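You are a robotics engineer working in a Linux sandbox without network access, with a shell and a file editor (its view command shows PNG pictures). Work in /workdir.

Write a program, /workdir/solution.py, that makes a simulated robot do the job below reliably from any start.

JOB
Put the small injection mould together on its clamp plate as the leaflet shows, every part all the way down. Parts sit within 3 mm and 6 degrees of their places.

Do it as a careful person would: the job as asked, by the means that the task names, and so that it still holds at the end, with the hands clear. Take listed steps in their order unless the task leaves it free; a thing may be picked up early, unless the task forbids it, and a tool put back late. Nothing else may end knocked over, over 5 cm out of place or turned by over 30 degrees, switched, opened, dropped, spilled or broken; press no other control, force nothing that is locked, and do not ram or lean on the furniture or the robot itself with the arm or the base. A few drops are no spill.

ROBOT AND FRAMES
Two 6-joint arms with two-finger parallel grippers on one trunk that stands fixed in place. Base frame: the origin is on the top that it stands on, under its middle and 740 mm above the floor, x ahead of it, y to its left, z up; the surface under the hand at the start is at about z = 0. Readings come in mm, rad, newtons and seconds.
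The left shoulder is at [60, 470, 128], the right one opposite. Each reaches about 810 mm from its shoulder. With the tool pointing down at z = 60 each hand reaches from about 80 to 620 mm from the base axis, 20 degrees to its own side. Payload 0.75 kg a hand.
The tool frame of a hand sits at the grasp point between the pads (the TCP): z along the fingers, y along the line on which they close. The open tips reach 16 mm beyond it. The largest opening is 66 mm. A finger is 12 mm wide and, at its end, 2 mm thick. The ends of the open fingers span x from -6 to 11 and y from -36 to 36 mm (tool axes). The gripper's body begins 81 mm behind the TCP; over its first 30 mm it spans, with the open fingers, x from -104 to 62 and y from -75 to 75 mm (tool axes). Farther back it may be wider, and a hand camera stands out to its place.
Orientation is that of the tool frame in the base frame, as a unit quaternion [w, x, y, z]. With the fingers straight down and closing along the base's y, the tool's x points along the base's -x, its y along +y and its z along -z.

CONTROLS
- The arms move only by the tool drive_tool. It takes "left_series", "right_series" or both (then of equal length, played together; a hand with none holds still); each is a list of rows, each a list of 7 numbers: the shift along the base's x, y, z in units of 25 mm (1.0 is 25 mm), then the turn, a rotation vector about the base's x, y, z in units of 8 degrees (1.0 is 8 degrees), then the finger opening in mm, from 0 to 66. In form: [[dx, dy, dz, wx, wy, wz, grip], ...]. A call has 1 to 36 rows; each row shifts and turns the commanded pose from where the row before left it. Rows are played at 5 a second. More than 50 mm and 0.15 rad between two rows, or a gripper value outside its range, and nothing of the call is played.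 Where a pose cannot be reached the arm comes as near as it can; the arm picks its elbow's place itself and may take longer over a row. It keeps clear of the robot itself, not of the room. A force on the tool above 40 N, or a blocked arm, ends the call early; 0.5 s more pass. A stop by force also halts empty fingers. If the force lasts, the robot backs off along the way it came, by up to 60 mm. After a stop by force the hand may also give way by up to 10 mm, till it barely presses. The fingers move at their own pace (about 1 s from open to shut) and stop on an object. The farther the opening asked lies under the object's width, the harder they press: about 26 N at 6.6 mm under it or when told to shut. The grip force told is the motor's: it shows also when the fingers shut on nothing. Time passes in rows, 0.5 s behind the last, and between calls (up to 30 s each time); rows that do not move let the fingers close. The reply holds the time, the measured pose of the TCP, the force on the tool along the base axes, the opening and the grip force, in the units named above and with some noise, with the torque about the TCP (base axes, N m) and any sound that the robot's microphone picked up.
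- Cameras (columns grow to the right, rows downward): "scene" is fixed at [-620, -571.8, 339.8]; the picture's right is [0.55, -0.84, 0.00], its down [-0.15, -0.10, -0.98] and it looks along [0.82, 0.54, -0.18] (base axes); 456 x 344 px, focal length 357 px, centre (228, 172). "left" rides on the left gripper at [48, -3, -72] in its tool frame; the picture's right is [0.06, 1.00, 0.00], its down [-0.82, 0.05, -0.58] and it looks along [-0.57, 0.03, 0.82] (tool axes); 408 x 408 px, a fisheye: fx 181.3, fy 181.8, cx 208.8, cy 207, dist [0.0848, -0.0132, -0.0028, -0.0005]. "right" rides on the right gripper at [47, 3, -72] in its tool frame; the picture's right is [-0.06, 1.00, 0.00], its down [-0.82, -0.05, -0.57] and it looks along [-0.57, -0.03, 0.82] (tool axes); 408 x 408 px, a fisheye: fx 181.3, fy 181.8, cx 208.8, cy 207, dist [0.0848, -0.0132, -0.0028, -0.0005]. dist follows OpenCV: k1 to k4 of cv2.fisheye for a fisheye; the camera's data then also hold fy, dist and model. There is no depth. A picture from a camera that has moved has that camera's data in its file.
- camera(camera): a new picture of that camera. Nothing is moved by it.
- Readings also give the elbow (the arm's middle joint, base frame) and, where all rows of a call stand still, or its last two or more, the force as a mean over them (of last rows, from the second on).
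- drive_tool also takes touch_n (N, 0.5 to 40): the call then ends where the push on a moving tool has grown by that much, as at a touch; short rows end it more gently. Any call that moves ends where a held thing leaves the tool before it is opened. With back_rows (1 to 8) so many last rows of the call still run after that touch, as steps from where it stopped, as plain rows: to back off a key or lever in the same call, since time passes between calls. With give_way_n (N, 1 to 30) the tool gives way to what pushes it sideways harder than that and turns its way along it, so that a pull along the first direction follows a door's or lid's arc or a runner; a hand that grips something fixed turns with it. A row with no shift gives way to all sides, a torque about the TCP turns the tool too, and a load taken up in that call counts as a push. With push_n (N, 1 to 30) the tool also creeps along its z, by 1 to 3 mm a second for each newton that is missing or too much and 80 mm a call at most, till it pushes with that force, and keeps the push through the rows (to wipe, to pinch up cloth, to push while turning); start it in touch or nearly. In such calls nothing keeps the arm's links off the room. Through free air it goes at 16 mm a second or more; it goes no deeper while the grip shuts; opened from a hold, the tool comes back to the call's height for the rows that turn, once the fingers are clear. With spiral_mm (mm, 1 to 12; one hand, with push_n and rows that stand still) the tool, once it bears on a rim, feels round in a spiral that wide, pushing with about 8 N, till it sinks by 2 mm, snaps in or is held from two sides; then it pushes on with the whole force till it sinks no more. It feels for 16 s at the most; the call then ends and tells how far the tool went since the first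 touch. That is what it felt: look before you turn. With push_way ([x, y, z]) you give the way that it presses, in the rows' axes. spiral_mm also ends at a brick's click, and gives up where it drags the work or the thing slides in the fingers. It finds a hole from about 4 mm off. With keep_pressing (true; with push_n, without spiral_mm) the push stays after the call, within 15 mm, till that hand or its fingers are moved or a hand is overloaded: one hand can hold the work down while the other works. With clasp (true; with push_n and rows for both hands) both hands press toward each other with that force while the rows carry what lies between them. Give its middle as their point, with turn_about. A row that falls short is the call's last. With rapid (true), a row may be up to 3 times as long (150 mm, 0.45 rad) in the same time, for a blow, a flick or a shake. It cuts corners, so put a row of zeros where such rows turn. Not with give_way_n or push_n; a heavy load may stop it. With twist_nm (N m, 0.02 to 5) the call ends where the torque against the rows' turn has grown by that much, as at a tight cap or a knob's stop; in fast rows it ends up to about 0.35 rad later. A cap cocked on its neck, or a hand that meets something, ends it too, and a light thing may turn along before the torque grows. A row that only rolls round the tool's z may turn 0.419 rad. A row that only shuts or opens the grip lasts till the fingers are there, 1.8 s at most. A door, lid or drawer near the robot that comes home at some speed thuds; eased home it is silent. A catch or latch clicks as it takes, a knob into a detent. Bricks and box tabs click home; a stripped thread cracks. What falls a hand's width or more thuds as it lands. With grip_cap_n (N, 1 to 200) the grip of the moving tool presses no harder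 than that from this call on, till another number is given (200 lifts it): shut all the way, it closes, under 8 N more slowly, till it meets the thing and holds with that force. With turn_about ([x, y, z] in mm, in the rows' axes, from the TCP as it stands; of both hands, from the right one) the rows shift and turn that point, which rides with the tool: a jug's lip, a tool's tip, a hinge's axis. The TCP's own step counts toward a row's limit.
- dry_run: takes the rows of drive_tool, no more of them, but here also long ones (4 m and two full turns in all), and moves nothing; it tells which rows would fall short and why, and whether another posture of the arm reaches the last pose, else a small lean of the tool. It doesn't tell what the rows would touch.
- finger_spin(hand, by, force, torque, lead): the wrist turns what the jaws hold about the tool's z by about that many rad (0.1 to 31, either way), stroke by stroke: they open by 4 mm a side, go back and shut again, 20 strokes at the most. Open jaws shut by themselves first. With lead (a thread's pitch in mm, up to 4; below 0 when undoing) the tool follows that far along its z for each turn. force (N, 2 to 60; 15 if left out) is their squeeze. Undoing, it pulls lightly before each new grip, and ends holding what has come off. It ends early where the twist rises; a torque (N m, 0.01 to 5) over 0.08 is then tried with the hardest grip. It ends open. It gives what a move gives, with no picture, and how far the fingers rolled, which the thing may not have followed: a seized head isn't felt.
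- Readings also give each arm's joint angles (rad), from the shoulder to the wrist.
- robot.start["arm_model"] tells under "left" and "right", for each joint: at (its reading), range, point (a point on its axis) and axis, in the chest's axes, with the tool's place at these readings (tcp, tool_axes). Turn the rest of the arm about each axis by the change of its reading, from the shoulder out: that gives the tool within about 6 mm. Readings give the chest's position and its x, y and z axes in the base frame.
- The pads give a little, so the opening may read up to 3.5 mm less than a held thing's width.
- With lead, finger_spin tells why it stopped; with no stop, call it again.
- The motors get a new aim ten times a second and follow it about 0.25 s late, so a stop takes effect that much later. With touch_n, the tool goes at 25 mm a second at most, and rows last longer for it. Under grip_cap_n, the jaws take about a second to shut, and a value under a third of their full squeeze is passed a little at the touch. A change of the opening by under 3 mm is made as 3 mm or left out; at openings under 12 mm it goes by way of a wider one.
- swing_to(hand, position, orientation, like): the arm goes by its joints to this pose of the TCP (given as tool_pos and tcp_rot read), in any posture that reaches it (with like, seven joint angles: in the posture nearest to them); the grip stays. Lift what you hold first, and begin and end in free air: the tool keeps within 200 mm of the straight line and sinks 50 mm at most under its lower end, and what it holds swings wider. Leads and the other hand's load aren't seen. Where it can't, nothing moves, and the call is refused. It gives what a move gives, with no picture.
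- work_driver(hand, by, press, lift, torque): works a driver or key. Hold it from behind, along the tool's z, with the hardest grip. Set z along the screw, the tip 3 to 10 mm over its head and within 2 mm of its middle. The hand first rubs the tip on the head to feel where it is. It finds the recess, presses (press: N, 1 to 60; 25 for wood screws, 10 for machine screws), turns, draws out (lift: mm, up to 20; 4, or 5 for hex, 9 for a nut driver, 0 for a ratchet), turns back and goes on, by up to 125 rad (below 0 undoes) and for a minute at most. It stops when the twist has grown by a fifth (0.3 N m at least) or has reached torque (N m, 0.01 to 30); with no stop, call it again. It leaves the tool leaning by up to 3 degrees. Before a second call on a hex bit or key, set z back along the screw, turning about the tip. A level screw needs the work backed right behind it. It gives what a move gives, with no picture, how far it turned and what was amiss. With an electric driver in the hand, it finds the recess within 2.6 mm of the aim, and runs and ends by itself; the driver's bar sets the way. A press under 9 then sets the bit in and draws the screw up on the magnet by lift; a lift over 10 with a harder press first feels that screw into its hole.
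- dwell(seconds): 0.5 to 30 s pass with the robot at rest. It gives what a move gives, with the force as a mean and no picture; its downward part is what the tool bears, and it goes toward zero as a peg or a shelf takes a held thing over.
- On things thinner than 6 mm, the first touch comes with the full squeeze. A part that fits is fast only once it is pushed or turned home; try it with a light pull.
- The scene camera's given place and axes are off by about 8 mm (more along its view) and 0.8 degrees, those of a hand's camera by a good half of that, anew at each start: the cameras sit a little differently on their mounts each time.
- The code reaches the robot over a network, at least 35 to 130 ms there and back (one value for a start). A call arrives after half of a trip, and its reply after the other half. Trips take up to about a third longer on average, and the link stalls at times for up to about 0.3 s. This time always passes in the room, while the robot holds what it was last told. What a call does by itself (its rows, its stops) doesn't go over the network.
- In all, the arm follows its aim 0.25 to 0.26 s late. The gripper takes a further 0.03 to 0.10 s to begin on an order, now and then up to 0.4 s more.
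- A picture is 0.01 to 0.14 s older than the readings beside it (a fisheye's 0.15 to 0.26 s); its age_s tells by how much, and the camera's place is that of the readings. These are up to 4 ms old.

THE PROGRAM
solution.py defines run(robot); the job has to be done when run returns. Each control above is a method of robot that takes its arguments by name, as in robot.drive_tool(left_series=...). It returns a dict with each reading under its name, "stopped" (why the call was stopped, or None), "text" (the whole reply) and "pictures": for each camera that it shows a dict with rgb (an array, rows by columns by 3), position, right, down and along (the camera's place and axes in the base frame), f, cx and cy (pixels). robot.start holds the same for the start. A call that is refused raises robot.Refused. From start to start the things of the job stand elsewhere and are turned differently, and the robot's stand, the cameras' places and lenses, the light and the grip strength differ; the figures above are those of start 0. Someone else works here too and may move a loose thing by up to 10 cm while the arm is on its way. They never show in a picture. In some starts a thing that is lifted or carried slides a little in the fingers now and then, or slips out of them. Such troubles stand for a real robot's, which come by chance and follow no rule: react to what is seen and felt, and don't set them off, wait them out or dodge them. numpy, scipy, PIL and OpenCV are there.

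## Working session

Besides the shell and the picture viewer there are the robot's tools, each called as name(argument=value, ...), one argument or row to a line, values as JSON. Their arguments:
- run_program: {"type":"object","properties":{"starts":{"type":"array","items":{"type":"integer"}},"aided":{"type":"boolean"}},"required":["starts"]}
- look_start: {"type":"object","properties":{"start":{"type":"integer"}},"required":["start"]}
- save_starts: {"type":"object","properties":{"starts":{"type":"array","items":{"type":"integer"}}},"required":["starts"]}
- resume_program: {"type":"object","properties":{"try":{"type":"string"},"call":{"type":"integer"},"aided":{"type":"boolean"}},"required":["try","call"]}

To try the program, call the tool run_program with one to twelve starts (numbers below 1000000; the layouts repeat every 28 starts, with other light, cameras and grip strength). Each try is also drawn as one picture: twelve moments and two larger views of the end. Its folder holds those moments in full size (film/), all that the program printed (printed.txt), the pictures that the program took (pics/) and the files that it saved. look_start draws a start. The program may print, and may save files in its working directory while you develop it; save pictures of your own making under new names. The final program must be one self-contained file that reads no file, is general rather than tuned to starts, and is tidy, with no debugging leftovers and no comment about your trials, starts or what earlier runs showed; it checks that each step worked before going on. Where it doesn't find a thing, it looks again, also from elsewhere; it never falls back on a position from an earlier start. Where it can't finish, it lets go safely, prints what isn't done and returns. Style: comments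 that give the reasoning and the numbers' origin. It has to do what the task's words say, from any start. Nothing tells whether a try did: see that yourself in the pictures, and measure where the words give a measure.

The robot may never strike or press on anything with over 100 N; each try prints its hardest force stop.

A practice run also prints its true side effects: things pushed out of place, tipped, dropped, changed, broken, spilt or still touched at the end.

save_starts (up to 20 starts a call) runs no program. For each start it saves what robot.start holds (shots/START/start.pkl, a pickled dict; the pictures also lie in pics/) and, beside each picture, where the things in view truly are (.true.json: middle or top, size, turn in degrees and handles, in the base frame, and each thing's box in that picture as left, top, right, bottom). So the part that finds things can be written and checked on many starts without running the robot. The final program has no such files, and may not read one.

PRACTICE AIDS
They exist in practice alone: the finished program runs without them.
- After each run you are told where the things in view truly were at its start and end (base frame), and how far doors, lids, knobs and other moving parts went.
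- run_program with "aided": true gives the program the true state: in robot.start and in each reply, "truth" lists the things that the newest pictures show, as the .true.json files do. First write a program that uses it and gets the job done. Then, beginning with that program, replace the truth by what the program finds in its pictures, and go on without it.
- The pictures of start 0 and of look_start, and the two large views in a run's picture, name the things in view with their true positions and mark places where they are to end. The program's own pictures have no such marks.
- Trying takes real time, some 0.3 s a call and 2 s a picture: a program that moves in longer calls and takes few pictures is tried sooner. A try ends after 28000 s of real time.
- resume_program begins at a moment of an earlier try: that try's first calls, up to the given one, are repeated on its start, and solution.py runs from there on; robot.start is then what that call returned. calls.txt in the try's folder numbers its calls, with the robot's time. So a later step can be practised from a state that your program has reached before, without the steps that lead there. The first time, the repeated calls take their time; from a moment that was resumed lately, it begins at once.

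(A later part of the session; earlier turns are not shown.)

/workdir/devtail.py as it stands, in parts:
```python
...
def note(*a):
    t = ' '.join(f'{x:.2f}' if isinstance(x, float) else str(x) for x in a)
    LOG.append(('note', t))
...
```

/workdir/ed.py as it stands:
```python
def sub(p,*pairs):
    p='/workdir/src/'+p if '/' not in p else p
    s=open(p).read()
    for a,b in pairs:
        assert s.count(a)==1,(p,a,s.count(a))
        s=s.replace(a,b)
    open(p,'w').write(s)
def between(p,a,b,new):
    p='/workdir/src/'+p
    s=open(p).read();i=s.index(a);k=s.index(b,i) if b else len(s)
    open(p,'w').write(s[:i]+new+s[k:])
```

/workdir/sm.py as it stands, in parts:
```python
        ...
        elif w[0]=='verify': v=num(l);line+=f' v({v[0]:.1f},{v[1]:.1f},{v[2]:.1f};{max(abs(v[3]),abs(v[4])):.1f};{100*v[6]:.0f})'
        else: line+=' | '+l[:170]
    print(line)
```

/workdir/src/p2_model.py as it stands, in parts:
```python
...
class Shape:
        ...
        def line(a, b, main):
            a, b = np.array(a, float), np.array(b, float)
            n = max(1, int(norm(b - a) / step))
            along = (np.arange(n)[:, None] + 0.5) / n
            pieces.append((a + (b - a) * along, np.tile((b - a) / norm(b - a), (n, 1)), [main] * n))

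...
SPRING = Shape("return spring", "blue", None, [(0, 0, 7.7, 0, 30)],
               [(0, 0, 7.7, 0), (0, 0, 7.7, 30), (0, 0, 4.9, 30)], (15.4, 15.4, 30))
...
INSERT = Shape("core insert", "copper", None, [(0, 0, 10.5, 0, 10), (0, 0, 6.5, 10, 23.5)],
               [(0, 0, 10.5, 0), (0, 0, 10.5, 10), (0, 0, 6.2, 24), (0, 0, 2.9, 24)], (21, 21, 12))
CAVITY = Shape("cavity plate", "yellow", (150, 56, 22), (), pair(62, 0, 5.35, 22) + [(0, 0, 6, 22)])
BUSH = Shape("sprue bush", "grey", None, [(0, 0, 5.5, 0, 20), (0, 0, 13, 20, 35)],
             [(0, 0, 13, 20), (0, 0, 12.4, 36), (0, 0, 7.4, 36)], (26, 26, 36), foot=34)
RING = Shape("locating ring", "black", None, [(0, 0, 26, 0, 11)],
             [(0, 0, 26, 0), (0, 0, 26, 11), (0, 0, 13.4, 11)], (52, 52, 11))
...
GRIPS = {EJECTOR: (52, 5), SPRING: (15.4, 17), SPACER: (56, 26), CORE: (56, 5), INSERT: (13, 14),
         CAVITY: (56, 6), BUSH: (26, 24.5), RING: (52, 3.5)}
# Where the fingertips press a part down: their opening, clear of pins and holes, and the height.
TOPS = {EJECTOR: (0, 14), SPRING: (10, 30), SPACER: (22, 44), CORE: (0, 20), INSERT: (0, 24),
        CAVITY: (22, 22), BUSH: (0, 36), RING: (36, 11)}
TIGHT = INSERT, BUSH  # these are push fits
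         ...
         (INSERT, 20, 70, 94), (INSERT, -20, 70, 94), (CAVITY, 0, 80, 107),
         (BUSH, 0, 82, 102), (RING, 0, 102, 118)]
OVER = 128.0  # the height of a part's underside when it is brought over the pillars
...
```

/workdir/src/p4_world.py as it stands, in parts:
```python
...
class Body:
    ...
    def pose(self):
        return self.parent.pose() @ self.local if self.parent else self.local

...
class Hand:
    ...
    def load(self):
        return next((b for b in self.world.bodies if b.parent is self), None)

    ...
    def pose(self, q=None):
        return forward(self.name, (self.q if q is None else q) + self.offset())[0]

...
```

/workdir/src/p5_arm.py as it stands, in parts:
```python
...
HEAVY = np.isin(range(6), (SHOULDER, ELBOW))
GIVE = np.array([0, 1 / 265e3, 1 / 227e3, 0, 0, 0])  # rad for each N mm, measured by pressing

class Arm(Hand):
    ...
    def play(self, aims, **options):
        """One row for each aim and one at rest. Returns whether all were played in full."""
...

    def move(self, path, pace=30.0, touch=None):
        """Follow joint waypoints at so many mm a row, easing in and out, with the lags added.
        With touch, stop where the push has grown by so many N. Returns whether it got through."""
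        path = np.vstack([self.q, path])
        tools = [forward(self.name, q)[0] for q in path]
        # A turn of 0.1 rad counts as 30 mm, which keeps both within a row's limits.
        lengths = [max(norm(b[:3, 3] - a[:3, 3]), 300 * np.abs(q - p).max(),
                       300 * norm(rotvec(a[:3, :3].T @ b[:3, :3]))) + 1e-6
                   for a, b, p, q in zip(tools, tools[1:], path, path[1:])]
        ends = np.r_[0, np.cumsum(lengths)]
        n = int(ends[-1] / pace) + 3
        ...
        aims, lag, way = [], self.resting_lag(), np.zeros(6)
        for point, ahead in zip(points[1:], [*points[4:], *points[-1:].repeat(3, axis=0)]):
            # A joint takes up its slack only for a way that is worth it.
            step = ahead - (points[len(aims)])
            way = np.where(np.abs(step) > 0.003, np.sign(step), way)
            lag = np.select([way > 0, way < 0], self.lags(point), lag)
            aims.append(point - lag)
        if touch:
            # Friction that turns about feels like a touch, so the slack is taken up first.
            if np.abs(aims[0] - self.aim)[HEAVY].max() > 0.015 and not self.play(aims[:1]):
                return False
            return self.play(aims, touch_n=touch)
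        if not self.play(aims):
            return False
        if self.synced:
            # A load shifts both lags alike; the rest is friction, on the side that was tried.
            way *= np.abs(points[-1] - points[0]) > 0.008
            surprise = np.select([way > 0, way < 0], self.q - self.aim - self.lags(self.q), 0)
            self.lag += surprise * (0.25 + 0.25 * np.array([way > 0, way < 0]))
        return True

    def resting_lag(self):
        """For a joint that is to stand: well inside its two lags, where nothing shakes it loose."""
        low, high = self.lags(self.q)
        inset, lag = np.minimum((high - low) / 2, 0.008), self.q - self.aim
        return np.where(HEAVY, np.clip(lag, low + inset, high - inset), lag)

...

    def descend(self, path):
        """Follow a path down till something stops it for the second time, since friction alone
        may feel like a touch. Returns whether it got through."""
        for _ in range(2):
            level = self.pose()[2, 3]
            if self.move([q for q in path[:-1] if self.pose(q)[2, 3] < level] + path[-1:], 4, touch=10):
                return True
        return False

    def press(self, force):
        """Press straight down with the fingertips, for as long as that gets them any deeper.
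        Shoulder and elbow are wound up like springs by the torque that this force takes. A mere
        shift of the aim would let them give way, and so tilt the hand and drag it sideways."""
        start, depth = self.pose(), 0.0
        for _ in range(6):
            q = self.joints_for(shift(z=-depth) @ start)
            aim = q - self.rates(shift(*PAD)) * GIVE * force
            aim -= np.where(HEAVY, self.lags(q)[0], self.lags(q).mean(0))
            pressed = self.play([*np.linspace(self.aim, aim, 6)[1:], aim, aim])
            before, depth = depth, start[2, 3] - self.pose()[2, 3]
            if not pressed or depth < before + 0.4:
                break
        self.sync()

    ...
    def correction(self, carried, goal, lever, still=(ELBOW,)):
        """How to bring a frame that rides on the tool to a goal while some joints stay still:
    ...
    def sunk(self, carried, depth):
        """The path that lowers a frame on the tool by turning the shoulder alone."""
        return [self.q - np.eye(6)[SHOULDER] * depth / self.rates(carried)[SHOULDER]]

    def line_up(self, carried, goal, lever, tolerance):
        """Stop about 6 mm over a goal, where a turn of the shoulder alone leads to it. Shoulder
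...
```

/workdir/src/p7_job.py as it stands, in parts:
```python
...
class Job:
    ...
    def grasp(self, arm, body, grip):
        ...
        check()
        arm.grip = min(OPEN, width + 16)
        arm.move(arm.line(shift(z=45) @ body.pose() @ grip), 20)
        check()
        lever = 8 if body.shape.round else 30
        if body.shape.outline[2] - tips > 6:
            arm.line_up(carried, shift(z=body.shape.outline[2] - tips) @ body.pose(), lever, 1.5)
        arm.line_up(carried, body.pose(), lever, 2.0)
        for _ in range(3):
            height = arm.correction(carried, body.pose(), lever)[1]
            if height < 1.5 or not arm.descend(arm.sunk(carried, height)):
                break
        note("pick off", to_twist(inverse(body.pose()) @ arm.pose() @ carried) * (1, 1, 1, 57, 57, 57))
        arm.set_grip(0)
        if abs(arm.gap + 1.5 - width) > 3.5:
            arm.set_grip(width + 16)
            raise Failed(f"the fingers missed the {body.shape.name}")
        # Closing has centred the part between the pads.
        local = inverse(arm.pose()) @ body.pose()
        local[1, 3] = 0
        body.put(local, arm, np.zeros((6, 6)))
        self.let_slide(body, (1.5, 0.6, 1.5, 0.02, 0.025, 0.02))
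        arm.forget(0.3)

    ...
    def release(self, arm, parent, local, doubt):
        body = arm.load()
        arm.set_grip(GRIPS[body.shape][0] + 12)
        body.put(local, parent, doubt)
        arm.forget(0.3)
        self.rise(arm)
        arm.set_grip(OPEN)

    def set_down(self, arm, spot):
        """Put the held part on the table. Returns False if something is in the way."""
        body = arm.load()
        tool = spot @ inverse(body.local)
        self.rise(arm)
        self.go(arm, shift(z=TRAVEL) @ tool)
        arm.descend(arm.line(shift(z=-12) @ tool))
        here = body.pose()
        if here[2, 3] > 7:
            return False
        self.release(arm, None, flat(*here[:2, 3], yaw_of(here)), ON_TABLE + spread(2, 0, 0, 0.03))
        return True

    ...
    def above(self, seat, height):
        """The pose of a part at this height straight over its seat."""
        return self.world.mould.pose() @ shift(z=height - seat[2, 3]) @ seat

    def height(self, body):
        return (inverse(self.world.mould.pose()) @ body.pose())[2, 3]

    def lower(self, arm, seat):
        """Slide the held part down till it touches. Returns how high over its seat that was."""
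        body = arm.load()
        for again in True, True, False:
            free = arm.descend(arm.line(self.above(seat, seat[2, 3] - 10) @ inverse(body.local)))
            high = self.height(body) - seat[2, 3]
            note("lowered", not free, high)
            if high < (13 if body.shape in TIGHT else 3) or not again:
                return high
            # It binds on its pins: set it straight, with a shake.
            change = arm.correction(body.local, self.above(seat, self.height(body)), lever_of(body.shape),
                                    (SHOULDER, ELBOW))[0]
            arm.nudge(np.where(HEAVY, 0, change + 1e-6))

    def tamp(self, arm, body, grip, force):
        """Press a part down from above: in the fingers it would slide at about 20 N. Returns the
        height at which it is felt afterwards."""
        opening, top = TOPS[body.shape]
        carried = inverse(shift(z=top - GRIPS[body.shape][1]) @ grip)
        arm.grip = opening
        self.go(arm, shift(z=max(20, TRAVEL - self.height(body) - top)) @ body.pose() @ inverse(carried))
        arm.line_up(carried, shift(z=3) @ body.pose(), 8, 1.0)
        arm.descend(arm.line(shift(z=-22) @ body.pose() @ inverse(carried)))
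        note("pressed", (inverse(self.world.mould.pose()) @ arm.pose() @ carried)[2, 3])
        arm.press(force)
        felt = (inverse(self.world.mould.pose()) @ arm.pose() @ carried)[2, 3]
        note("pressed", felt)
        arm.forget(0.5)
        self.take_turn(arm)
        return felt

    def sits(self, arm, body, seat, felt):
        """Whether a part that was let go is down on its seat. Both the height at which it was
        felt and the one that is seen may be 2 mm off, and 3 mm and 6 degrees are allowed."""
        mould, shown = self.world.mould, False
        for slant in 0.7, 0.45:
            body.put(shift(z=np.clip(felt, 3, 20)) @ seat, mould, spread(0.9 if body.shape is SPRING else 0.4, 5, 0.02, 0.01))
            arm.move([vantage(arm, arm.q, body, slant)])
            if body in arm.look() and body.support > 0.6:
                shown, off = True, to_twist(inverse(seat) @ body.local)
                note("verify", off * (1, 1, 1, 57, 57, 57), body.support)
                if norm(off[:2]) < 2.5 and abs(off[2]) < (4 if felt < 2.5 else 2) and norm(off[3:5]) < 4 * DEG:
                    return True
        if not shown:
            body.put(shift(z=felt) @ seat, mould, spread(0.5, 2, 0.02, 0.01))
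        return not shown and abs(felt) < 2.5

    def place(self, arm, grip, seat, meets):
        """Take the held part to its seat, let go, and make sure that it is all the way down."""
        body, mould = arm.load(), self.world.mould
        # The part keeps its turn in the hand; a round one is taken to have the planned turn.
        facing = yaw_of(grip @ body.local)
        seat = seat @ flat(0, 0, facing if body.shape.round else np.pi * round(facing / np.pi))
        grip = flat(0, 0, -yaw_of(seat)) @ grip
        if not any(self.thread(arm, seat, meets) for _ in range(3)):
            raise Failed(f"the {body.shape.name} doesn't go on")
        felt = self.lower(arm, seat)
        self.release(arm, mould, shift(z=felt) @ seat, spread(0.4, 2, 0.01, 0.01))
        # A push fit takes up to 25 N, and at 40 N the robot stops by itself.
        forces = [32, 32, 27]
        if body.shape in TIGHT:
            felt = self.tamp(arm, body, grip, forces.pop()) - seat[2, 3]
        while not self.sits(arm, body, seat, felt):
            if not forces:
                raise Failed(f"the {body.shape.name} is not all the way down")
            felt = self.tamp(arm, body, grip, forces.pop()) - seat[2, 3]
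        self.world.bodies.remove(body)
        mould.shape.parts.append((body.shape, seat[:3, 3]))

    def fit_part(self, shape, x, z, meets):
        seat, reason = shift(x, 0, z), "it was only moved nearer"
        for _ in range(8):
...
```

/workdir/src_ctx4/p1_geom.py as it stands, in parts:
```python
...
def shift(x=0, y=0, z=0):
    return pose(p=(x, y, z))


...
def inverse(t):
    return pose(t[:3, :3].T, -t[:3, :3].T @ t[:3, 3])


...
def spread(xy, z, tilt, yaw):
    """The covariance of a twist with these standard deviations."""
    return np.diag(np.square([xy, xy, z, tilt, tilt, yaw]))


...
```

```bash
cd /workdir && python3 - <<'E'
import pickle
LG=pickle.load(open('/workdir/runs/018_start3/log.pkl','rb'));T={}
for e in LG:
    if e[0]=='call' and e[1]=='camera':
        for t in e[3]['truth']: T.setdefault(t['name'],[]).append((t['size'],t['foot_top_z']))
for k,v in T.items(): print(k,v[0],v[-1])
E
cat > /tmp/e2.py <<'E'
import sys;sys.path.insert(0,'/workdir')
from ed import *
sub('p2_model.py',
("[(0, 0, 5.5, 0, 20), (0, 0, 13, 20, 35)]","[(0, 0, 5.5, 0, 21.5), (0, 0, 13, 21.5, 35)]"),
("[(0, 0, 13, 20), (0, 0, 12.4, 36)","[(0, 0, 13, 21.5), (0, 0, 12.4, 36)"),
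("(BUSH, 0, 82, 102), (RING, 0, 102, 118)","(BUSH, 0, 80.5, 102), (RING, 0, 102, 116)"),
("BUSH: (26, 24.5)","BUSH: (26, 25.5)"),
("INSERT: (0, 24)","INSERT: (16.5, 10)"))
sub('p5_arm.py',
('''            # Friction that turns about feels like a touch, so the slack is taken up first.
            if np.abs(aims[0] - self.aim)[HEAVY].max() > 0.015 and not self.play(aims[:1]):
                return False
            return self.play(aims, touch_n=touch)
''','''            return self.play(aims, touch_n=TOUCH)
'''),
("touch=None):","touch=False):"),
("With touch, stop where the push has grown by so many N. Returns whether it got through.","With touch, something may be in the way. Returns whether it got through."),
("GIVE = np","TOUCH = 20  # N: friction that turns about changes the force's reading by up to 16 N\nGIVE = np"),
("        return np.where(HEAVY, np.clip(lag, low + inset, high - inset), lag)","        return np.clip(lag, low + inset, high - inset)"),
("            if not pressed or depth < before + 0.4:","            if depth < before + 0.4:"),
("            pressed = self.play([*np.linspace(self.aim, aim, 6)[1:], aim, aim])","            self.play([*np.linspace(self.aim, aim, 6)[1:], aim, aim])"))
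between('p5_arm.py','    def descend(','    def press(','')
sub('p7_job.py',
("not arm.descend(arm.sunk(carried, height))","not arm.move(arm.sunk(carried, height), 4, touch=True)"),
('''        arm.descend(arm.line(shift(z=-12) @ tool))
        here = body.pose()
        if here[2, 3] > 7:
            return False
''','''        for _ in range(2):
            arm.move(arm.line(shift(z=-6) @ tool), 5, touch=True)
            here = body.pose()
            if here[2, 3] < 5:
                break
        else:
            return False
'''),
('''        for _ in range(3):
            free = arm.descend(arm.sunk(body.local, self.height(body) - meets + 7))
            note("engaged", free, self.height(body) - meets)
            if self.height(body) < meets - 4:
                return True
            if not free:
                break
        return False
''','''        # The arm gives about 1 mm for each N, so a part that misses bears on the pin with 10 N.
        for depth in 8, 11:
            free = arm.move(arm.sunk(body.local, self.height(body) - meets + depth), 4, touch=True)
            note("engaged", free, self.height(body) - meets)
            if self.height(body) < meets - 4.5:
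                return True
        return False
'''),
('''            free = arm.descend(arm.line(self.above(seat, seat[2, 3] - 10) @ inverse(body.local)))
''','''            free = arm.move(arm.line(self.above(seat, seat[2, 3] - 8) @ inverse(body.local)), 5, touch=True)
'''),
('''        arm.line_up(carried, shift(z=3) @ body.pose(), 8, 1.0)
        arm.descend(arm.line(shift(z=-22) @ body.pose() @ inverse(carried)))
''','''        if body.shape.height > top:
            arm.line_up(carried, shift(z=body.shape.height - top) @ body.pose(), 8, 0.6)
        arm.line_up(carried, body.pose(), 8, 1.0)
        arm.move(arm.sunk(carried, arm.correction(carried, body.pose(), 8)[1] + 3), 4, touch=True)
'''),
("spread(0.9 if body.shape is SPRING else 0.4, 5, 0.02, 0.01)","spread(0.9 if body.shape is SPRING else 0.4, 5, 0.3 / body.shape.radius, 0.01)"),
('''        self.release(arm, mould, shift(z=felt) @ seat, spread(0.4, 2, 0.01, 0.01))
        # A push fit takes up to 25 N, and at 40 N the robot stops by itself.
        forces = [32, 32, 27]
        if body.shape in TIGHT:
            felt = self.tamp(arm, body, grip, forces.pop()) - seat[2, 3]
''','''        # A push fit takes up to 25 N, and at 40 N the robot stops by itself.
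        forces = [31, 31, 27]
        if body.shape is INSERT:
            # The grip keeps it upright. If it slides, the fingertips come down on its flange.
            arm.press(27)
            felt = self.height(body) - seat[2, 3] + GRIPS[INSERT][1] - TOPS[INSERT][1]
            note("pressed", felt)
        elif body.shape is BUSH:
            felt = max(felt, 0) + 4  # it will have slid in the fingers
        self.release(arm, mould, shift(z=felt) @ seat, spread(0.4, 2, 0.01, 0.01))
        if body.shape is BUSH:
            felt = self.tamp(arm, body, grip, forces.pop()) - seat[2, 3]
'''))
E
python3 /tmp/e2.py && ./mk.sh
```

```text
mould clamp plate ([190.0, 84.0, 107.0], [0.0, 107.0]) ([190.0, 84.0, 107.0], [0.0, 107.0])
spacer block ([24.0, 56.0, 44.0], [0.0, 44.0]) ([24.0, 56.0, 44.0], [16.0, 60.0])
ejector pin plate ([94.0, 52.0, 78.0], [0.0, 78.0]) ([94.0, 52.0, 78.0], [16.0, 94.0])
return spring ([16.0, 16.0, 30.0], [16.0, 46.0]) ([16.0, 16.0, 30.0], [30.0, 60.0])
core plate ([150.0, 56.0, 20.0], [0.0, 20.0]) ([150.0, 56.0, 20.0], [60.0, 80.0])
core insert ([21.0, 21.0, 24.0], [0.0, 24.0]) ([21.0, 21.0, 24.0], [70.0, 94.0])
cavity plate ([150.0, 56.0, 22.0], [0.0, 22.0]) ([150.0, 56.0, 22.0], [80.0, 102.0])
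sprue bush ([26.0, 26.0, 36.0], [12.0, 48.0]) ([26.0, 26.0, 36.0], [81.0, 116.0])
locating ring ([52.0, 52.0, 11.0], [0.0, 11.0]) ([52.0, 52.0, 11.0], [102.0, 113.0])
mould leaflet ([420.0, 193.0, 265.0], [0.0, 265.0]) ([420.0, 193.0, 265.0], [0.0, 265.0])
parts block ([124.0, 40.0, 26.0], [0.0, 26.0]) ([124.0, 40.0, 26.0], [0.0, 26.0])
```

run_program(
  starts=[57,60,61,65,69,72],
  aided=true,
)

```text
start 57: the program ran to its end; ended at 1020 s after 496 calls; force stops 5, the hardest at 43 N; side effects: none; picture: runs/019_start57/film.png
truly, at the start (base frame, mm): mould clamp plate middle [145.0, -30.0, 54.0], turned 77.0 degrees; spacer block middle [141.0, -172.0, 22.0], turned 81.0 degrees; spacer block middle [227.0, -286.0, 22.0], turned 72.0 degrees; ejector pin plate middle [119.0, -292.0, 39.0], turned 121.0 degrees; return spring middle [201.0, 151.0, 31.0], turned 77.0 degrees; return spring middle [210.0, 188.0, 31.0], turned 77.0 degrees; core plate middle [6.0, -202.0, 10.0], turned 102.0 degrees; core insert middle [43.0, 74.0, 12.0], turned 107.0 degrees; core insert middle [139.0, 215.0, 12.0], turned 74.0 degrees; cavity plate middle [30.0, 269.0, 11.0], turned 70.0 degrees; sprue bush middle [219.0, 229.0, 30.0], turned 77.0 degrees; locating ring middle [127.0, 283.0, 6.0], turned 86.0 degrees; parts block middle [211.0, 192.0, 13.0], turned 77.0 degrees
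truly, at the end (base frame, mm): mould clamp plate middle [145.0, -30.0, 54.0], turned 77.0 degrees; spacer block middle [159.0, 30.0, 38.0], turned 77.0 degrees; spacer block middle [131.0, -90.0, 38.0], turned 77.0 degrees; ejector pin plate middle [145.0, -30.0, 55.0], turned 77.0 degrees; core plate middle [145.0, -30.0, 70.0], turned 77.0 degrees; core insert middle [140.0, -50.0, 82.0], turned 55.0 degrees; core insert middle [149.0, -11.0, 82.0], turned 85.0 degrees; cavity plate middle [113.0, 98.0, 28.0], turned 41.0 degrees; sprue bush middle [220.0, 229.0, 30.0], turned 81.0 degrees; locating ring middle [127.0, 283.0, 6.0], turned 86.0 degrees; parts block middle [213.0, 192.0, 13.0], turned 80.0 degrees
Not done: cavity plate, sprue bush, locating ring (no cavity plate is to be seen).

start 60: the program ran to its end; ended at 906 s after 433 calls; force stops 3, the hardest at 40 N; side effects: none; picture: runs/019_start60/film.png
truly, at the start (base frame, mm): mould clamp plate middle [170.0, 7.0, 54.0], turned 52.0 degrees; spacer block middle [312.0, -38.0, 22.0], turned 89.0 degrees; spacer block middle [254.0, -190.0, 22.0], turned 104.0 degrees; ejector pin plate middle [165.0, -246.0, 39.0], turned 72.0 degrees; return spring middle [287.0, 159.0, 31.0], turned 81.0 degrees; return spring middle [293.0, 197.0, 31.0], turned 81.0 degrees; core plate middle [31.0, -223.0, 10.0], turned 82.0 degrees; core insert middle [142.0, 139.0, 12.0], turned 83.0 degrees; core insert middle [211.0, 140.0, 12.0], turned 95.0 degrees; cavity plate middle [45.0, 286.0, 11.0], turned 115.0 degrees; sprue bush middle [299.0, 238.0, 30.0], turned 81.0 degrees; locating ring middle [213.0, 376.0, 6.0], turned 100.0 degrees; parts block middle [294.0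, 201.0, 13.0], turned 81.0 degrees
truly, at the end (base frame, mm): mould clamp plate middle [169.0, 7.0, 54.0], turned 52.0 degrees; spacer block middle [132.0, -42.0, 38.0], turned 52.0 degrees; spacer block middle [207.0, 57.0, 38.0], turned 53.0 degrees; ejector pin plate middle [169.0, 7.0, 55.0], turned 53.0 degrees; return spring middle [192.0, 38.0, 45.0], turned 44.0 degrees; return spring middle [147.0, -22.0, 45.0], turned 44.0 degrees; core plate middle [169.0, 8.0, 70.0], turned 52.0 degrees; cavity plate middle [170.0, 7.0, 91.0], turned 52.0 degrees; sprue bush middle [169.0, 8.0, 98.0], turned 85.0 degrees; locating ring middle [169.0, 8.0, 108.0], turned 92.0 degrees; parts block middle [294.0, 200.0, 13.0], turned 82.0 degrees

start 61: the program ran to its end; ended at 655 s after 332 calls; force stops 1, the hardest at 40 N; side effects: none; picture: runs/019_start61/film.png
truly, at the start (base frame, mm): mould clamp plate middle [163.0, 54.0, 54.0], turned -87.0 degrees; spacer block middle [24.0, 119.0, 22.0], turned -84.0 degrees; spacer block middle [15.0, 215.0, 22.0], turned -128.0 degrees; ejector pin plate middle [123.0, 285.0, 39.0], turned -86.0 degrees; return spring middle [52.0, -90.0, 31.0], turned -104.0 degrees; return spring middle [43.0, -127.0, 31.0], turned -104.0 degrees; core plate middle [220.0, 269.0, 10.0], turned -73.0 degrees; core insert middle [157.0, -161.0, 12.0], turned -86.0 degrees; core insert middle [104.0, -141.0, 12.0], turned -106.0 degrees; cavity plate middle [271.0, -165.0, 11.0], turned -101.0 degrees; sprue bush middle [33.0, -167.0, 30.0], turned -104.0 degrees; locating ring middle [77.0, -301.0, 6.0], turned -98.0 degrees; sensor cover middle [559.0, 511.0, 25.0], turned -89.0 degrees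; sensor cover middle [557.0, 571.0, 25.0], turned -89.0 degrees; sensor cover middle [630.0, 511.0, 25.0], turned -93.0 degrees; parts bin middle [630.0, 540.0, 60.0], turned -89.0 degrees
truly, at the end (base frame, mm): mould clamp plate middle [163.0, 54.0, 54.0], turned -87.0 degrees; spacer block middle [166.0, -9.0, 38.0], turned -87.0 degrees; spacer block middle [160.0, 116.0, 38.0], turned -87.0 degrees; ejector pin plate middle [163.0, 54.0, 55.0], turned -87.0 degrees; core plate middle [163.0, 54.0, 70.0], turned -87.0 degrees; core insert middle [163.0, 33.0, 82.0], turned -113.0 degrees; cavity plate middle [163.0, 54.0, 91.0], turned -87.0 degrees; sprue bush middle [163.0, 53.0, 98.0], turned -100.0 degrees; locating ring middle [163.0, 54.0, 108.0], turned -95.0 degrees

start 65: the program ran to its end; ended at 794 s after 417 calls; force stops 3, the hardest at 40 N; side effects: none; picture: runs/019_start65/film.png
truly, at the start (base frame, mm): mould clamp plate middle [156.0, -40.0, 54.0], turned -69.0 degrees; spacer block middle [16.0, 95.0, 22.0], turned -74.0 degrees; spacer block middle [-13.0, 211.0, 22.0], turned -86.0 degrees; ejector pin plate middle [117.0, 167.0, 39.0], turned -79.0 degrees; return spring middle [40.0, -173.0, 31.0], turned -94.0 degrees; return spring middle [38.0, -211.0, 31.0], turned -94.0 degrees; core plate middle [248.0, 225.0, 10.0], turned -106.0 degrees; core insert middle [116.0, -173.0, 12.0], turned -94.0 degrees; core insert middle [134.0, -255.0, 12.0], turned -70.0 degrees; cavity plate middle [213.0, -260.0, 11.0], turned -85.0 degrees; sprue bush middle [35.0, -253.0, 30.0], turned -94.0 degrees; locating ring middle [117.0, -346.0, 6.0], turned -79.0 degrees; mould leaflet middle [412.0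, -136.0, 133.0], turned -104.0 degrees; parts block middle [37.0, -215.0, 13.0], turned -94.0 degrees
truly, at the end (base frame, mm): mould clamp plate middle [156.0, -40.0, 54.0], turned -69.0 degrees; spacer block middle [178.0, -98.0, 38.0], turned -69.0 degrees; spacer block middle [133.0, 18.0, 38.0], turned -69.0 degrees; ejector pin plate middle [155.0, -40.0, 55.0], turned -69.0 degrees; return spring middle [169.0, -76.0, 45.0], turned -109.0 degrees; return spring middle [141.0, -5.0, 45.0], turned -108.0 degrees; core plate middle [155.0, -40.0, 70.0], turned -69.0 degrees; core insert middle [162.0, -60.0, 82.0], turned -94.0 degrees; core insert middle [148.0, -22.0, 82.0], turned -80.0 degrees; cavity plate middle [156.0, -40.0, 91.0], turned -69.0 degrees; sprue bush middle [156.0, -41.0, 98.0], turned -99.0 degrees; locating ring middle [156.0, -41.0, 108.0], turned -73.0 degrees; mould leaflet middle [412.0, -136.0, 133.0], turned -104.0 degrees; parts block middle [37.0, -215.0, 13.0], turned -93.0 degrees

start 69: the program ran to its end; ended at 663 s after 336 calls; force stops 1, the hardest at 40 N; side effects: none; picture: runs/019_start69/film.png
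truly, at the start (base frame, mm): mould clamp plate middle [151.0, -39.0, 54.0], turned 97.0 degrees; spacer block middle [261.0, -136.0, 22.0], turned 72.0 degrees; spacer block middle [219.0, -279.0, 22.0], turned 108.0 degrees; ejector pin plate middle [120.0, -222.0, 39.0], turned 88.0 degrees; return spring middle [260.0, 217.0, 31.0], turned 88.0 degrees; return spring middle [262.0, 255.0, 31.0], turned 88.0 degrees; core plate middle [6.0, -265.0, 10.0], turned 56.0 degrees; core insert middle [29.0, 91.0, 12.0], turned 92.0 degrees; core insert middle [239.0, 116.0, 12.0], turned 97.0 degrees; cavity plate middle [25.0, 233.0, 11.0], turned 108.0 degrees; sprue bush middle [263.0, 297.0, 30.0], turned 88.0 degrees; locating ring middle [175.0, 320.0, 6.0], turned 110.0 degrees; parts block middle [262.0, 259.0, 13.0], turned 88.0 degrees
truly, at the end (base frame, mm): mould clamp plate middle [151.0, -39.0, 54.0], turned 97.0 degrees; spacer block middle [158.0, -100.0, 38.0], turned 97.0 degrees; spacer block middle [143.0, 22.0, 38.0], turned 98.0 degrees; ejector pin plate middle [150.0, -39.0, 55.0], turned 97.0 degrees; core plate middle [150.0, -39.0, 70.0], turned 97.0 degrees; cavity plate middle [150.0, -39.0, 91.0], turned 97.0 degrees; sprue bush middle [150.0, -39.0, 98.0], turned 83.0 degrees; locating ring middle [150.0, -39.0, 108.0], turned 102.0 degrees; parts block middle [262.0, 259.0, 13.0], turned 88.0 degrees

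start 72: the program ran to its end; ended at 709 s after 340 calls; force stops 1, the hardest at 40 N; side effects: none; picture: runs/019_start72/film.png
truly, at the start (base frame, mm): mould clamp plate middle [128.0, 112.0, 54.0], turned -87.0 degrees; spacer block middle [3.0, 174.0, 22.0], turned -79.0 degrees; spacer block middle [42.0, 309.0, 22.0], turned -78.0 degrees; ejector pin plate middle [119.0, 291.0, 39.0], turned -95.0 degrees; return spring middle [57.0, -128.0, 31.0], turned -95.0 degrees; return spring middle [53.0, -166.0, 31.0], turned -95.0 degrees; core plate middle [204.0, 326.0, 10.0], turned -90.0 degrees; core insert middle [118.0, -32.0, 12.0], turned -96.0 degrees; core insert middle [0.0, -97.0, 12.0], turned -93.0 degrees; cavity plate middle [217.0, -91.0, 11.0], turned -129.0 degrees; sprue bush middle [50.0, -208.0, 30.0], turned -95.0 degrees; locating ring middle [127.0, -248.0, 6.0], turned -71.0 degrees; brass bush middle [554.0, -448.0, 15.0], turned 0.0 degrees; brass bush middle [554.0, -491.0, 15.0], turned 0.0 degrees; brass bush middle [554.0, -411.0, 15.0], turned 0.0 degrees; sensor cover middle [559.0, 561.0, 25.0], turned -89.0 degrees
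truly, at the end (base frame, mm): mould clamp plate middle [127.0, 112.0, 54.0], turned -87.0 degrees; spacer block middle [124.0, 174.0, 38.0], turned -87.0 degrees; spacer block middle [130.0, 50.0, 38.0], turned -87.0 degrees; ejector pin plate middle [127.0, 112.0, 55.0], turned 93.0 degrees; core plate middle [127.0, 112.0, 70.0], turned -87.0 degrees; core insert middle [126.0, 132.0, 82.0], turned -108.0 degrees; cavity plate middle [128.0, 112.0, 91.0], turned -87.0 degrees; locating ring middle [128.0, 112.0, 108.0], turned -66.0 degrees; mould leaflet middle [460.0, 155.0, 133.0], turned -95.0 degrees
```

```bash
cd /workdir && sed -i "s/        else: line+=' | '+l\[:170\]/        elif w[0]=='ODD': line+=' !'+w[1]+('F' if 'passed its limit' in l else 'SLIP' if 'left the tool' in l else l[8:150])\n        else: line+=' | '+l[:170]/" sm.py && python3 sm.py 019
```

```text
== 019_start57
ejecpi r0 pk(2,-1,0) V63[-15,0] m0.2/5 e-7 lT-0.2 v(-0.2,-0.0,-0.1;0.1;86)
retusp l0 pk(-1,-1,1) V64 m0.7/4 e-5 l-0.4 v(-0.2,-0.3,2.9;2.0;97)
retusp l8 pk(-0,-1,1) V97 m0.4/14 e-10 l-1.1 v(-0.1,-0.1,2.6;1.1;72)
spacbl r0 pk(-0,-1,1) V77 m0.5/3 e-10 l0.9 v(0.1,-0.1,0.2;0.2;78)
spacbl r0 pk(-1,0,-0) V57[-6,29] m0.9/6 e-7 lT2.1
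corepl r0 pk(0,0,1) V64[-15,0] m0.4/4 e-10 lT1.2 v(-0.1,-0.3,0.9;0.0;98)
corein l0 pk(3,-1,1) V73 m0.4/7 e-7 lT5.1 p9.1 v(0.0,-0.0,9.1;2.1;70) p78.8 !217F p78.8 v(0.1,-0.1,9.3;1.2;66) v(-0.0,-0.0,9.6;0.9;73) p79.7 !232F p80.4 v(-0.1,-0.1,8.2;2.0;70) v(0.0,-0.0,8.6;2.0;70) p78.8 !252F p78.8 v(0.1,-0.1,8.9;2.0;71) v(-0.1,-0.0,9.3;1.3;80) | FAILED the core insert is not all the way down
corein l0 pk(1,1,1) V76 m0.2/5 e-7 l2.3 !282F p-1.4 v(0.1,0.0,-1.5;0.6;87)
corein l0 pk(-0,0,-1) V94 m0.1/9 e-12 l7.2 !308F p1.5 v(-0.0,-0.0,0.6;0.6;62)
cavipl l0 pk(-1,-1,1) !326SLIP | FAILED the arm was stopped on its way | FAILED no cavity plate is to be seen | FAILED no cavity plate is to be seen | FAILED no cavity plate is to be seen | FAILED no cavity plate is to be seen | FAILED no cavity plate is to be seen | FAILED no cavity plate is to be seen | FAILED no cavity plate is to be seen
== 019_start60
ejecpi r0 pk(0,-0,2) V60[-4,0] m0.2/6 e-5 l0.5 v(0.2,0.0,-0.1;0.1;89)
retusp l0 pk(-0,0,-0) V64 m0.3/5 e-7 l-1.9 v(0.4,0.1,1.1;1.4;99)
retusp l0 pk(0,-0,-1) V91 m0.3/7 e-7 l-1.9 v(0.1,-0.6,0.9;2.1;99)
spacbl r8 pk(3,2,1) V85 m0.5/7 e-9 l0.2 v(0.1,-0.0,0.0;0.1;87)
spacbl r0 pk(0,1,1) V55[-11,0] m0.7/4 e-5 l-0.1 v(-0.2,0.0,-0.1;0.1;88)
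corepl r0 pk(-0,-1,-1) V65[-16,0] m0.5/6 e-8 l0.1 v(-0.0,-0.1,0.9;0.0;68)
corein l0 | FAILED the core insert is not where it was
corein l0 pk(-1,-0,1) V95 m0.3/8 e-8 lT3.7 p7.8 v(0.1,0.0,7.9;1.5;75) v(0.0,-0.0,8.8;1.4;73) p78.0 p77.9 v(0.0,-0.0,8.2;1.5;67) v(-0.0,0.0,8.6;1.3;75) p78.3 !237F p79.0 v(0.0,-0.1,8.7;0.7;69) v(0.0,0.0,8.9;1.3;75) p78.1 !253F p78.2 v(0.1,-0.1,8.3;1.2;70) v(0.0,-0.0,8.9;1.3;79) | FAILED the core insert is not all the way down
corein l0 pk(0,0,1) V92 m0.2/8 e-8 l3.8 p7.6 v(-0.0,0.0,6.4;1.1;69) v(-0.1,0.0,6.4;1.3;70) p77.5 p69.5 v(-0.1,0.0,0.4;0.4;68)
corein l8 pk(1,0,-0) V95 m0.3/6 e-9 l2.5 p-0.1 v(-0.1,0.0,0.4;0.6;66)
cavipl l0 pk(2,2,1) V64[17,-60] m0.3/7 e-15 l0.2 v(0.1,-0.7,0.7;0.0;74)
sprubu l0 pk(0,-1,-0) V92 m0.5/10 e-5 l4.9 p88.0 !397F p79.4 v(-0.1,-0.1,-2.2;1.8;89)
locari l0 pk(-1,1,1) V91 m1.6/5 e-10 l-0.7 v(0.0,-0.0,-0.7;0.1;83)
== 019_start61
ejecpi l0 pk(-1,-1,1) V72[18,0] m0.2/8 e-6 lT0.9 v(-0.1,0.0,0.3;0.1;87)
retusp l16 pk(1,0,1) V77 m0.5/8 e-6 lT0.5 v(-0.2,-0.4,3.1;2.5;98)
retusp r0 pk(0,-0,1) V64 m0.3/6 e-9 l-0.7 v(0.3,0.1,1.3;1.6;97)
spacbl l0 pk(-1,-0,0) V60[-6,31] m0.3/5 e-8 lT0.3 v(0.1,0.1,-0.3;0.2;65)
spacbl l16 pk(-1,-1,1) V58[0,-30] m0.3/5 e-8 lT1.2 v(-0.1,-0.0,0.1;0.2;74)
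corepl l0 pk(-0,0,0) V62[18,0] m0.4/4 e-9 lT0.8 v(0.1,-0.2,0.9;0.1;96)
corein r8 pk(2,-0,1) V88 m0.5/8 e-7 l3.2 p-0.2 v(-0.0,-0.0,-1.2;0.2;79)
corein r0 | FAILED the core insert is not where it was
corein r0 | FAILED the core insert is not where it was
corein r0 pk(-0,2,1) V74 m0.3/7 e-5 l-0.3 p-0.9 v(-0.1,-0.1,0.0;1.4;79)
cavipl r8 pk(1,0,1) V65[-15,0] m0.2/4 e-9 l0.3 v(-0.3,-0.3,1.7;0.2;88)
sprubu r8 pk(0,0,0) V74 m0.4/8 e-5 l12.7 p95.1 !301F p81.2 v(0.0,-0.1,-0.3;0.9;71)
locari r0 pk(-0,-0,-0) V74 m0.5/6 e-11 l-0.1 v(0.0,0.1,-0.5;0.1;87)
== 019_start65
ejecpi l0 pk(1,1,-0) V59[13,0] m0.4/4 e-6 l1.1 v(-0.1,0.0,0.3;0.3;84)
retusp r0 pk(-0,-1,1) V92 m0.6/5 e-2 e-10 l-2.7 v(-0.3,0.2,1.8;0.7;98)
retusp r0 pk(-1,-1,1) V66 m0.4/7 e-7 l-1.2 v(-0.6,0.3,0.6;1.2;93)
spacbl l0 pk(-0,1,0) V53[12,0] m0.2/3 e-8 lT0.6 v(0.2,0.1,0.4;0.1;76)
spacbl l32 pk(-0,0,1) V61[-4,-60] m0.4/4 e-11 lT1.6 v(-0.2,-0.0,0.3;0.2;90)
corepl l0 pk(-0,0,-0) V55[13,0] m0.5/5 e-8 lT0.5 v(0.0,0.5,1.6;0.1;95)
corein r0 pk(2,-0,-0) V93 m0.4/6 e-7 lT7.2 p11.6 v(-0.0,-0.0,8.7;1.3;74) v(-0.0,-0.0,9.3;1.8;78) p79.8 p79.8 v(-0.1,0.1,5.7;1.7;77) v(-0.1,-0.1,6.8;3.1;69) p78.9 !225F p78.9 v(-0.0,0.0,8.5;1.6;71) v(-0.1,-0.0,8.7;2.8;75) p79.3 !239F p79.5 v(-0.0,-0.0,8.5;1.8;75) v(-0.1,-0.1,9.4;3.0;79) | FAILED the core insert is not all the way down
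corein r0 pk(0,1,1) V89 m0.2/7 e-7 lT4.9 p8.9 v(-0.1,0.1,8.0;1.7;76) v(-0.1,0.0,7.0;2.1;74) p79.5 p79.5 v(0.0,-0.1,5.9;0.3;85) v(0.1,-0.1,1.9;1.6;62)
corein r0 pk(-0,0,0) V66 m0.1/6 e-8 lT0.7 p2.0 v(0.0,-0.1,1.4;0.7;62)
cavipl r0 pk(1,-2,1) V53[-16,30] m0.1/4 e-8 lT7.7 lT5.0 lT1.9 v(-0.0,-0.5,5.0;0.1;76) v(0.0,-0.0,5.2;0.1;95) p85.2 p83.1 v(-0.2,0.2,1.2;0.1;92)
sprubu r0 pk(-2,-0,1) V88 m0.3/7 e-5 l-1.2 p82.8 !386F p81.2 v(-0.1,0.1,-1.9;2.1;90)
locari r8 pk(1,2,1) V73 m0.3/6 e-10 l-1.2 v(-0.0,0.0,-0.3;0.1;75)
== 019_start69
ejecpi r0 pk(0,0,1) V59[-15,30] m0.4/6 e-7 lT0.9 v(-0.2,0.1,0.9;0.0;68)
retusp l0 pk(-0,-0,1) V58 m0.3/8 e-8 l-0.9 v(-0.6,-0.6,1.9;2.7;96)
retusp l8 pk(0,-1,0) V89 m0.3/11 e-7 l0.1 v(0.1,0.2,1.6;2.3;97)
spacbl r0 | FAILED the spacer block is not where it was
spacbl r0 | FAILED the spacer block is not where it was
spacbl r0 pk(0,-0,1) V69 m0.4/4 e-7 l1.4 v(0.1,-0.1,0.9;0.1;85)
spacbl r0 pk(1,-0,1) V58[9,-30] m0.5/6 e-7 lT0.4 v(0.0,-0.1,1.1;0.0;87)
corepl r0 pk(1,2,1) V61[-18,30] m0.5/4 e-7 lT0.6 v(-0.0,-0.1,1.6;0.1;94)
corein l0 pk(1,1,-1) V63 m0.2/7 e-9 l8.8 p9.7 v(0.1,-0.1,7.9;2.4;76) p78.8 p71.5 v(-0.1,0.1,-0.6;0.8;64)
corein l8 pk(0,-1,1) V77 m0.4/6 e-9 l3.8 p-0.9 v(-0.0,0.0,0.4;0.7;77)
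cavipl l0 pk(0,2,1) V60[15,-0] m0.5/6 e-9 l0.5 v(-0.2,-0.0,0.8;0.0;86)
sprubu l0 pk(-1,-1,1) V78 m0.1/7 e-4 e-6 l0.1 p84.3 !301F p80.6 v(0.1,0.1,0.1;1.9;75)
locari l0 pk(1,-0,1) V68 m0.4/9 e-11 l-0.5 v(0.2,-0.0,-1.0;0.1;76)
== 019_start72
ejecpi l0 pk(-1,-1,1) V54[-6,-0] m0.3/5 e-7 lT0.1 v(0.1,0.0,0.8;0.1;80)
retusp l24 pk(0,-1,0) V80 m0.2/6 e-1 e-9 l-2.8 v(-0.4,-0.4,2.4;2.3;97)
retusp r8 pk(-0,1,0) V65 m0.4/13 e-8 l-2.2 v(-0.5,0.1,2.2;2.4;98)
spacbl l0 pk(-0,1,1) V49 m0.3/7 e-7 lT0.5 v(-0.1,0.0,0.4;0.1;73)
spacbl l8 pk(-0,1,1) V85 m0.4/4 e-4 e-9 lT0.3 v(-0.1,0.0,0.3;0.1;88)
corepl l0 pk(-0,0,-0) V59[19,-0] m0.3/4 e-8 lT1.2 v(0.3,-0.1,0.6;0.1;98)
corein l0 pk(0,-2,0) V65 m0.2/6 e-6 lT2.1 p0.7 v(-0.0,0.1,0.5;1.0;78)
corein r16 pk(2,0,-0) V69 m0.4/7 e-9 l7.7 p2.3 v(0.1,-0.1,0.5;1.7;80)
cavipl r16 pk(1,0,1) V41[-11,0] m0.4/12 e-4 e-10 l-0.5 v(-0.3,-0.2,1.1;0.1;89)
sprubu r16 | FAILED the sprue bush is not where it was
sprubu r16 pk(0,1,1) V62 m0.5/12 e-5 l13.7 l8.0 p92.1 !304F p82.7 v(-0.2,0.0,-2.0;2.4;81)
locari r16 pk(-1,0,0) V61 m0.2/5 e-9 l0.5 v(0.2,0.1,0.0;0.8;92)
```

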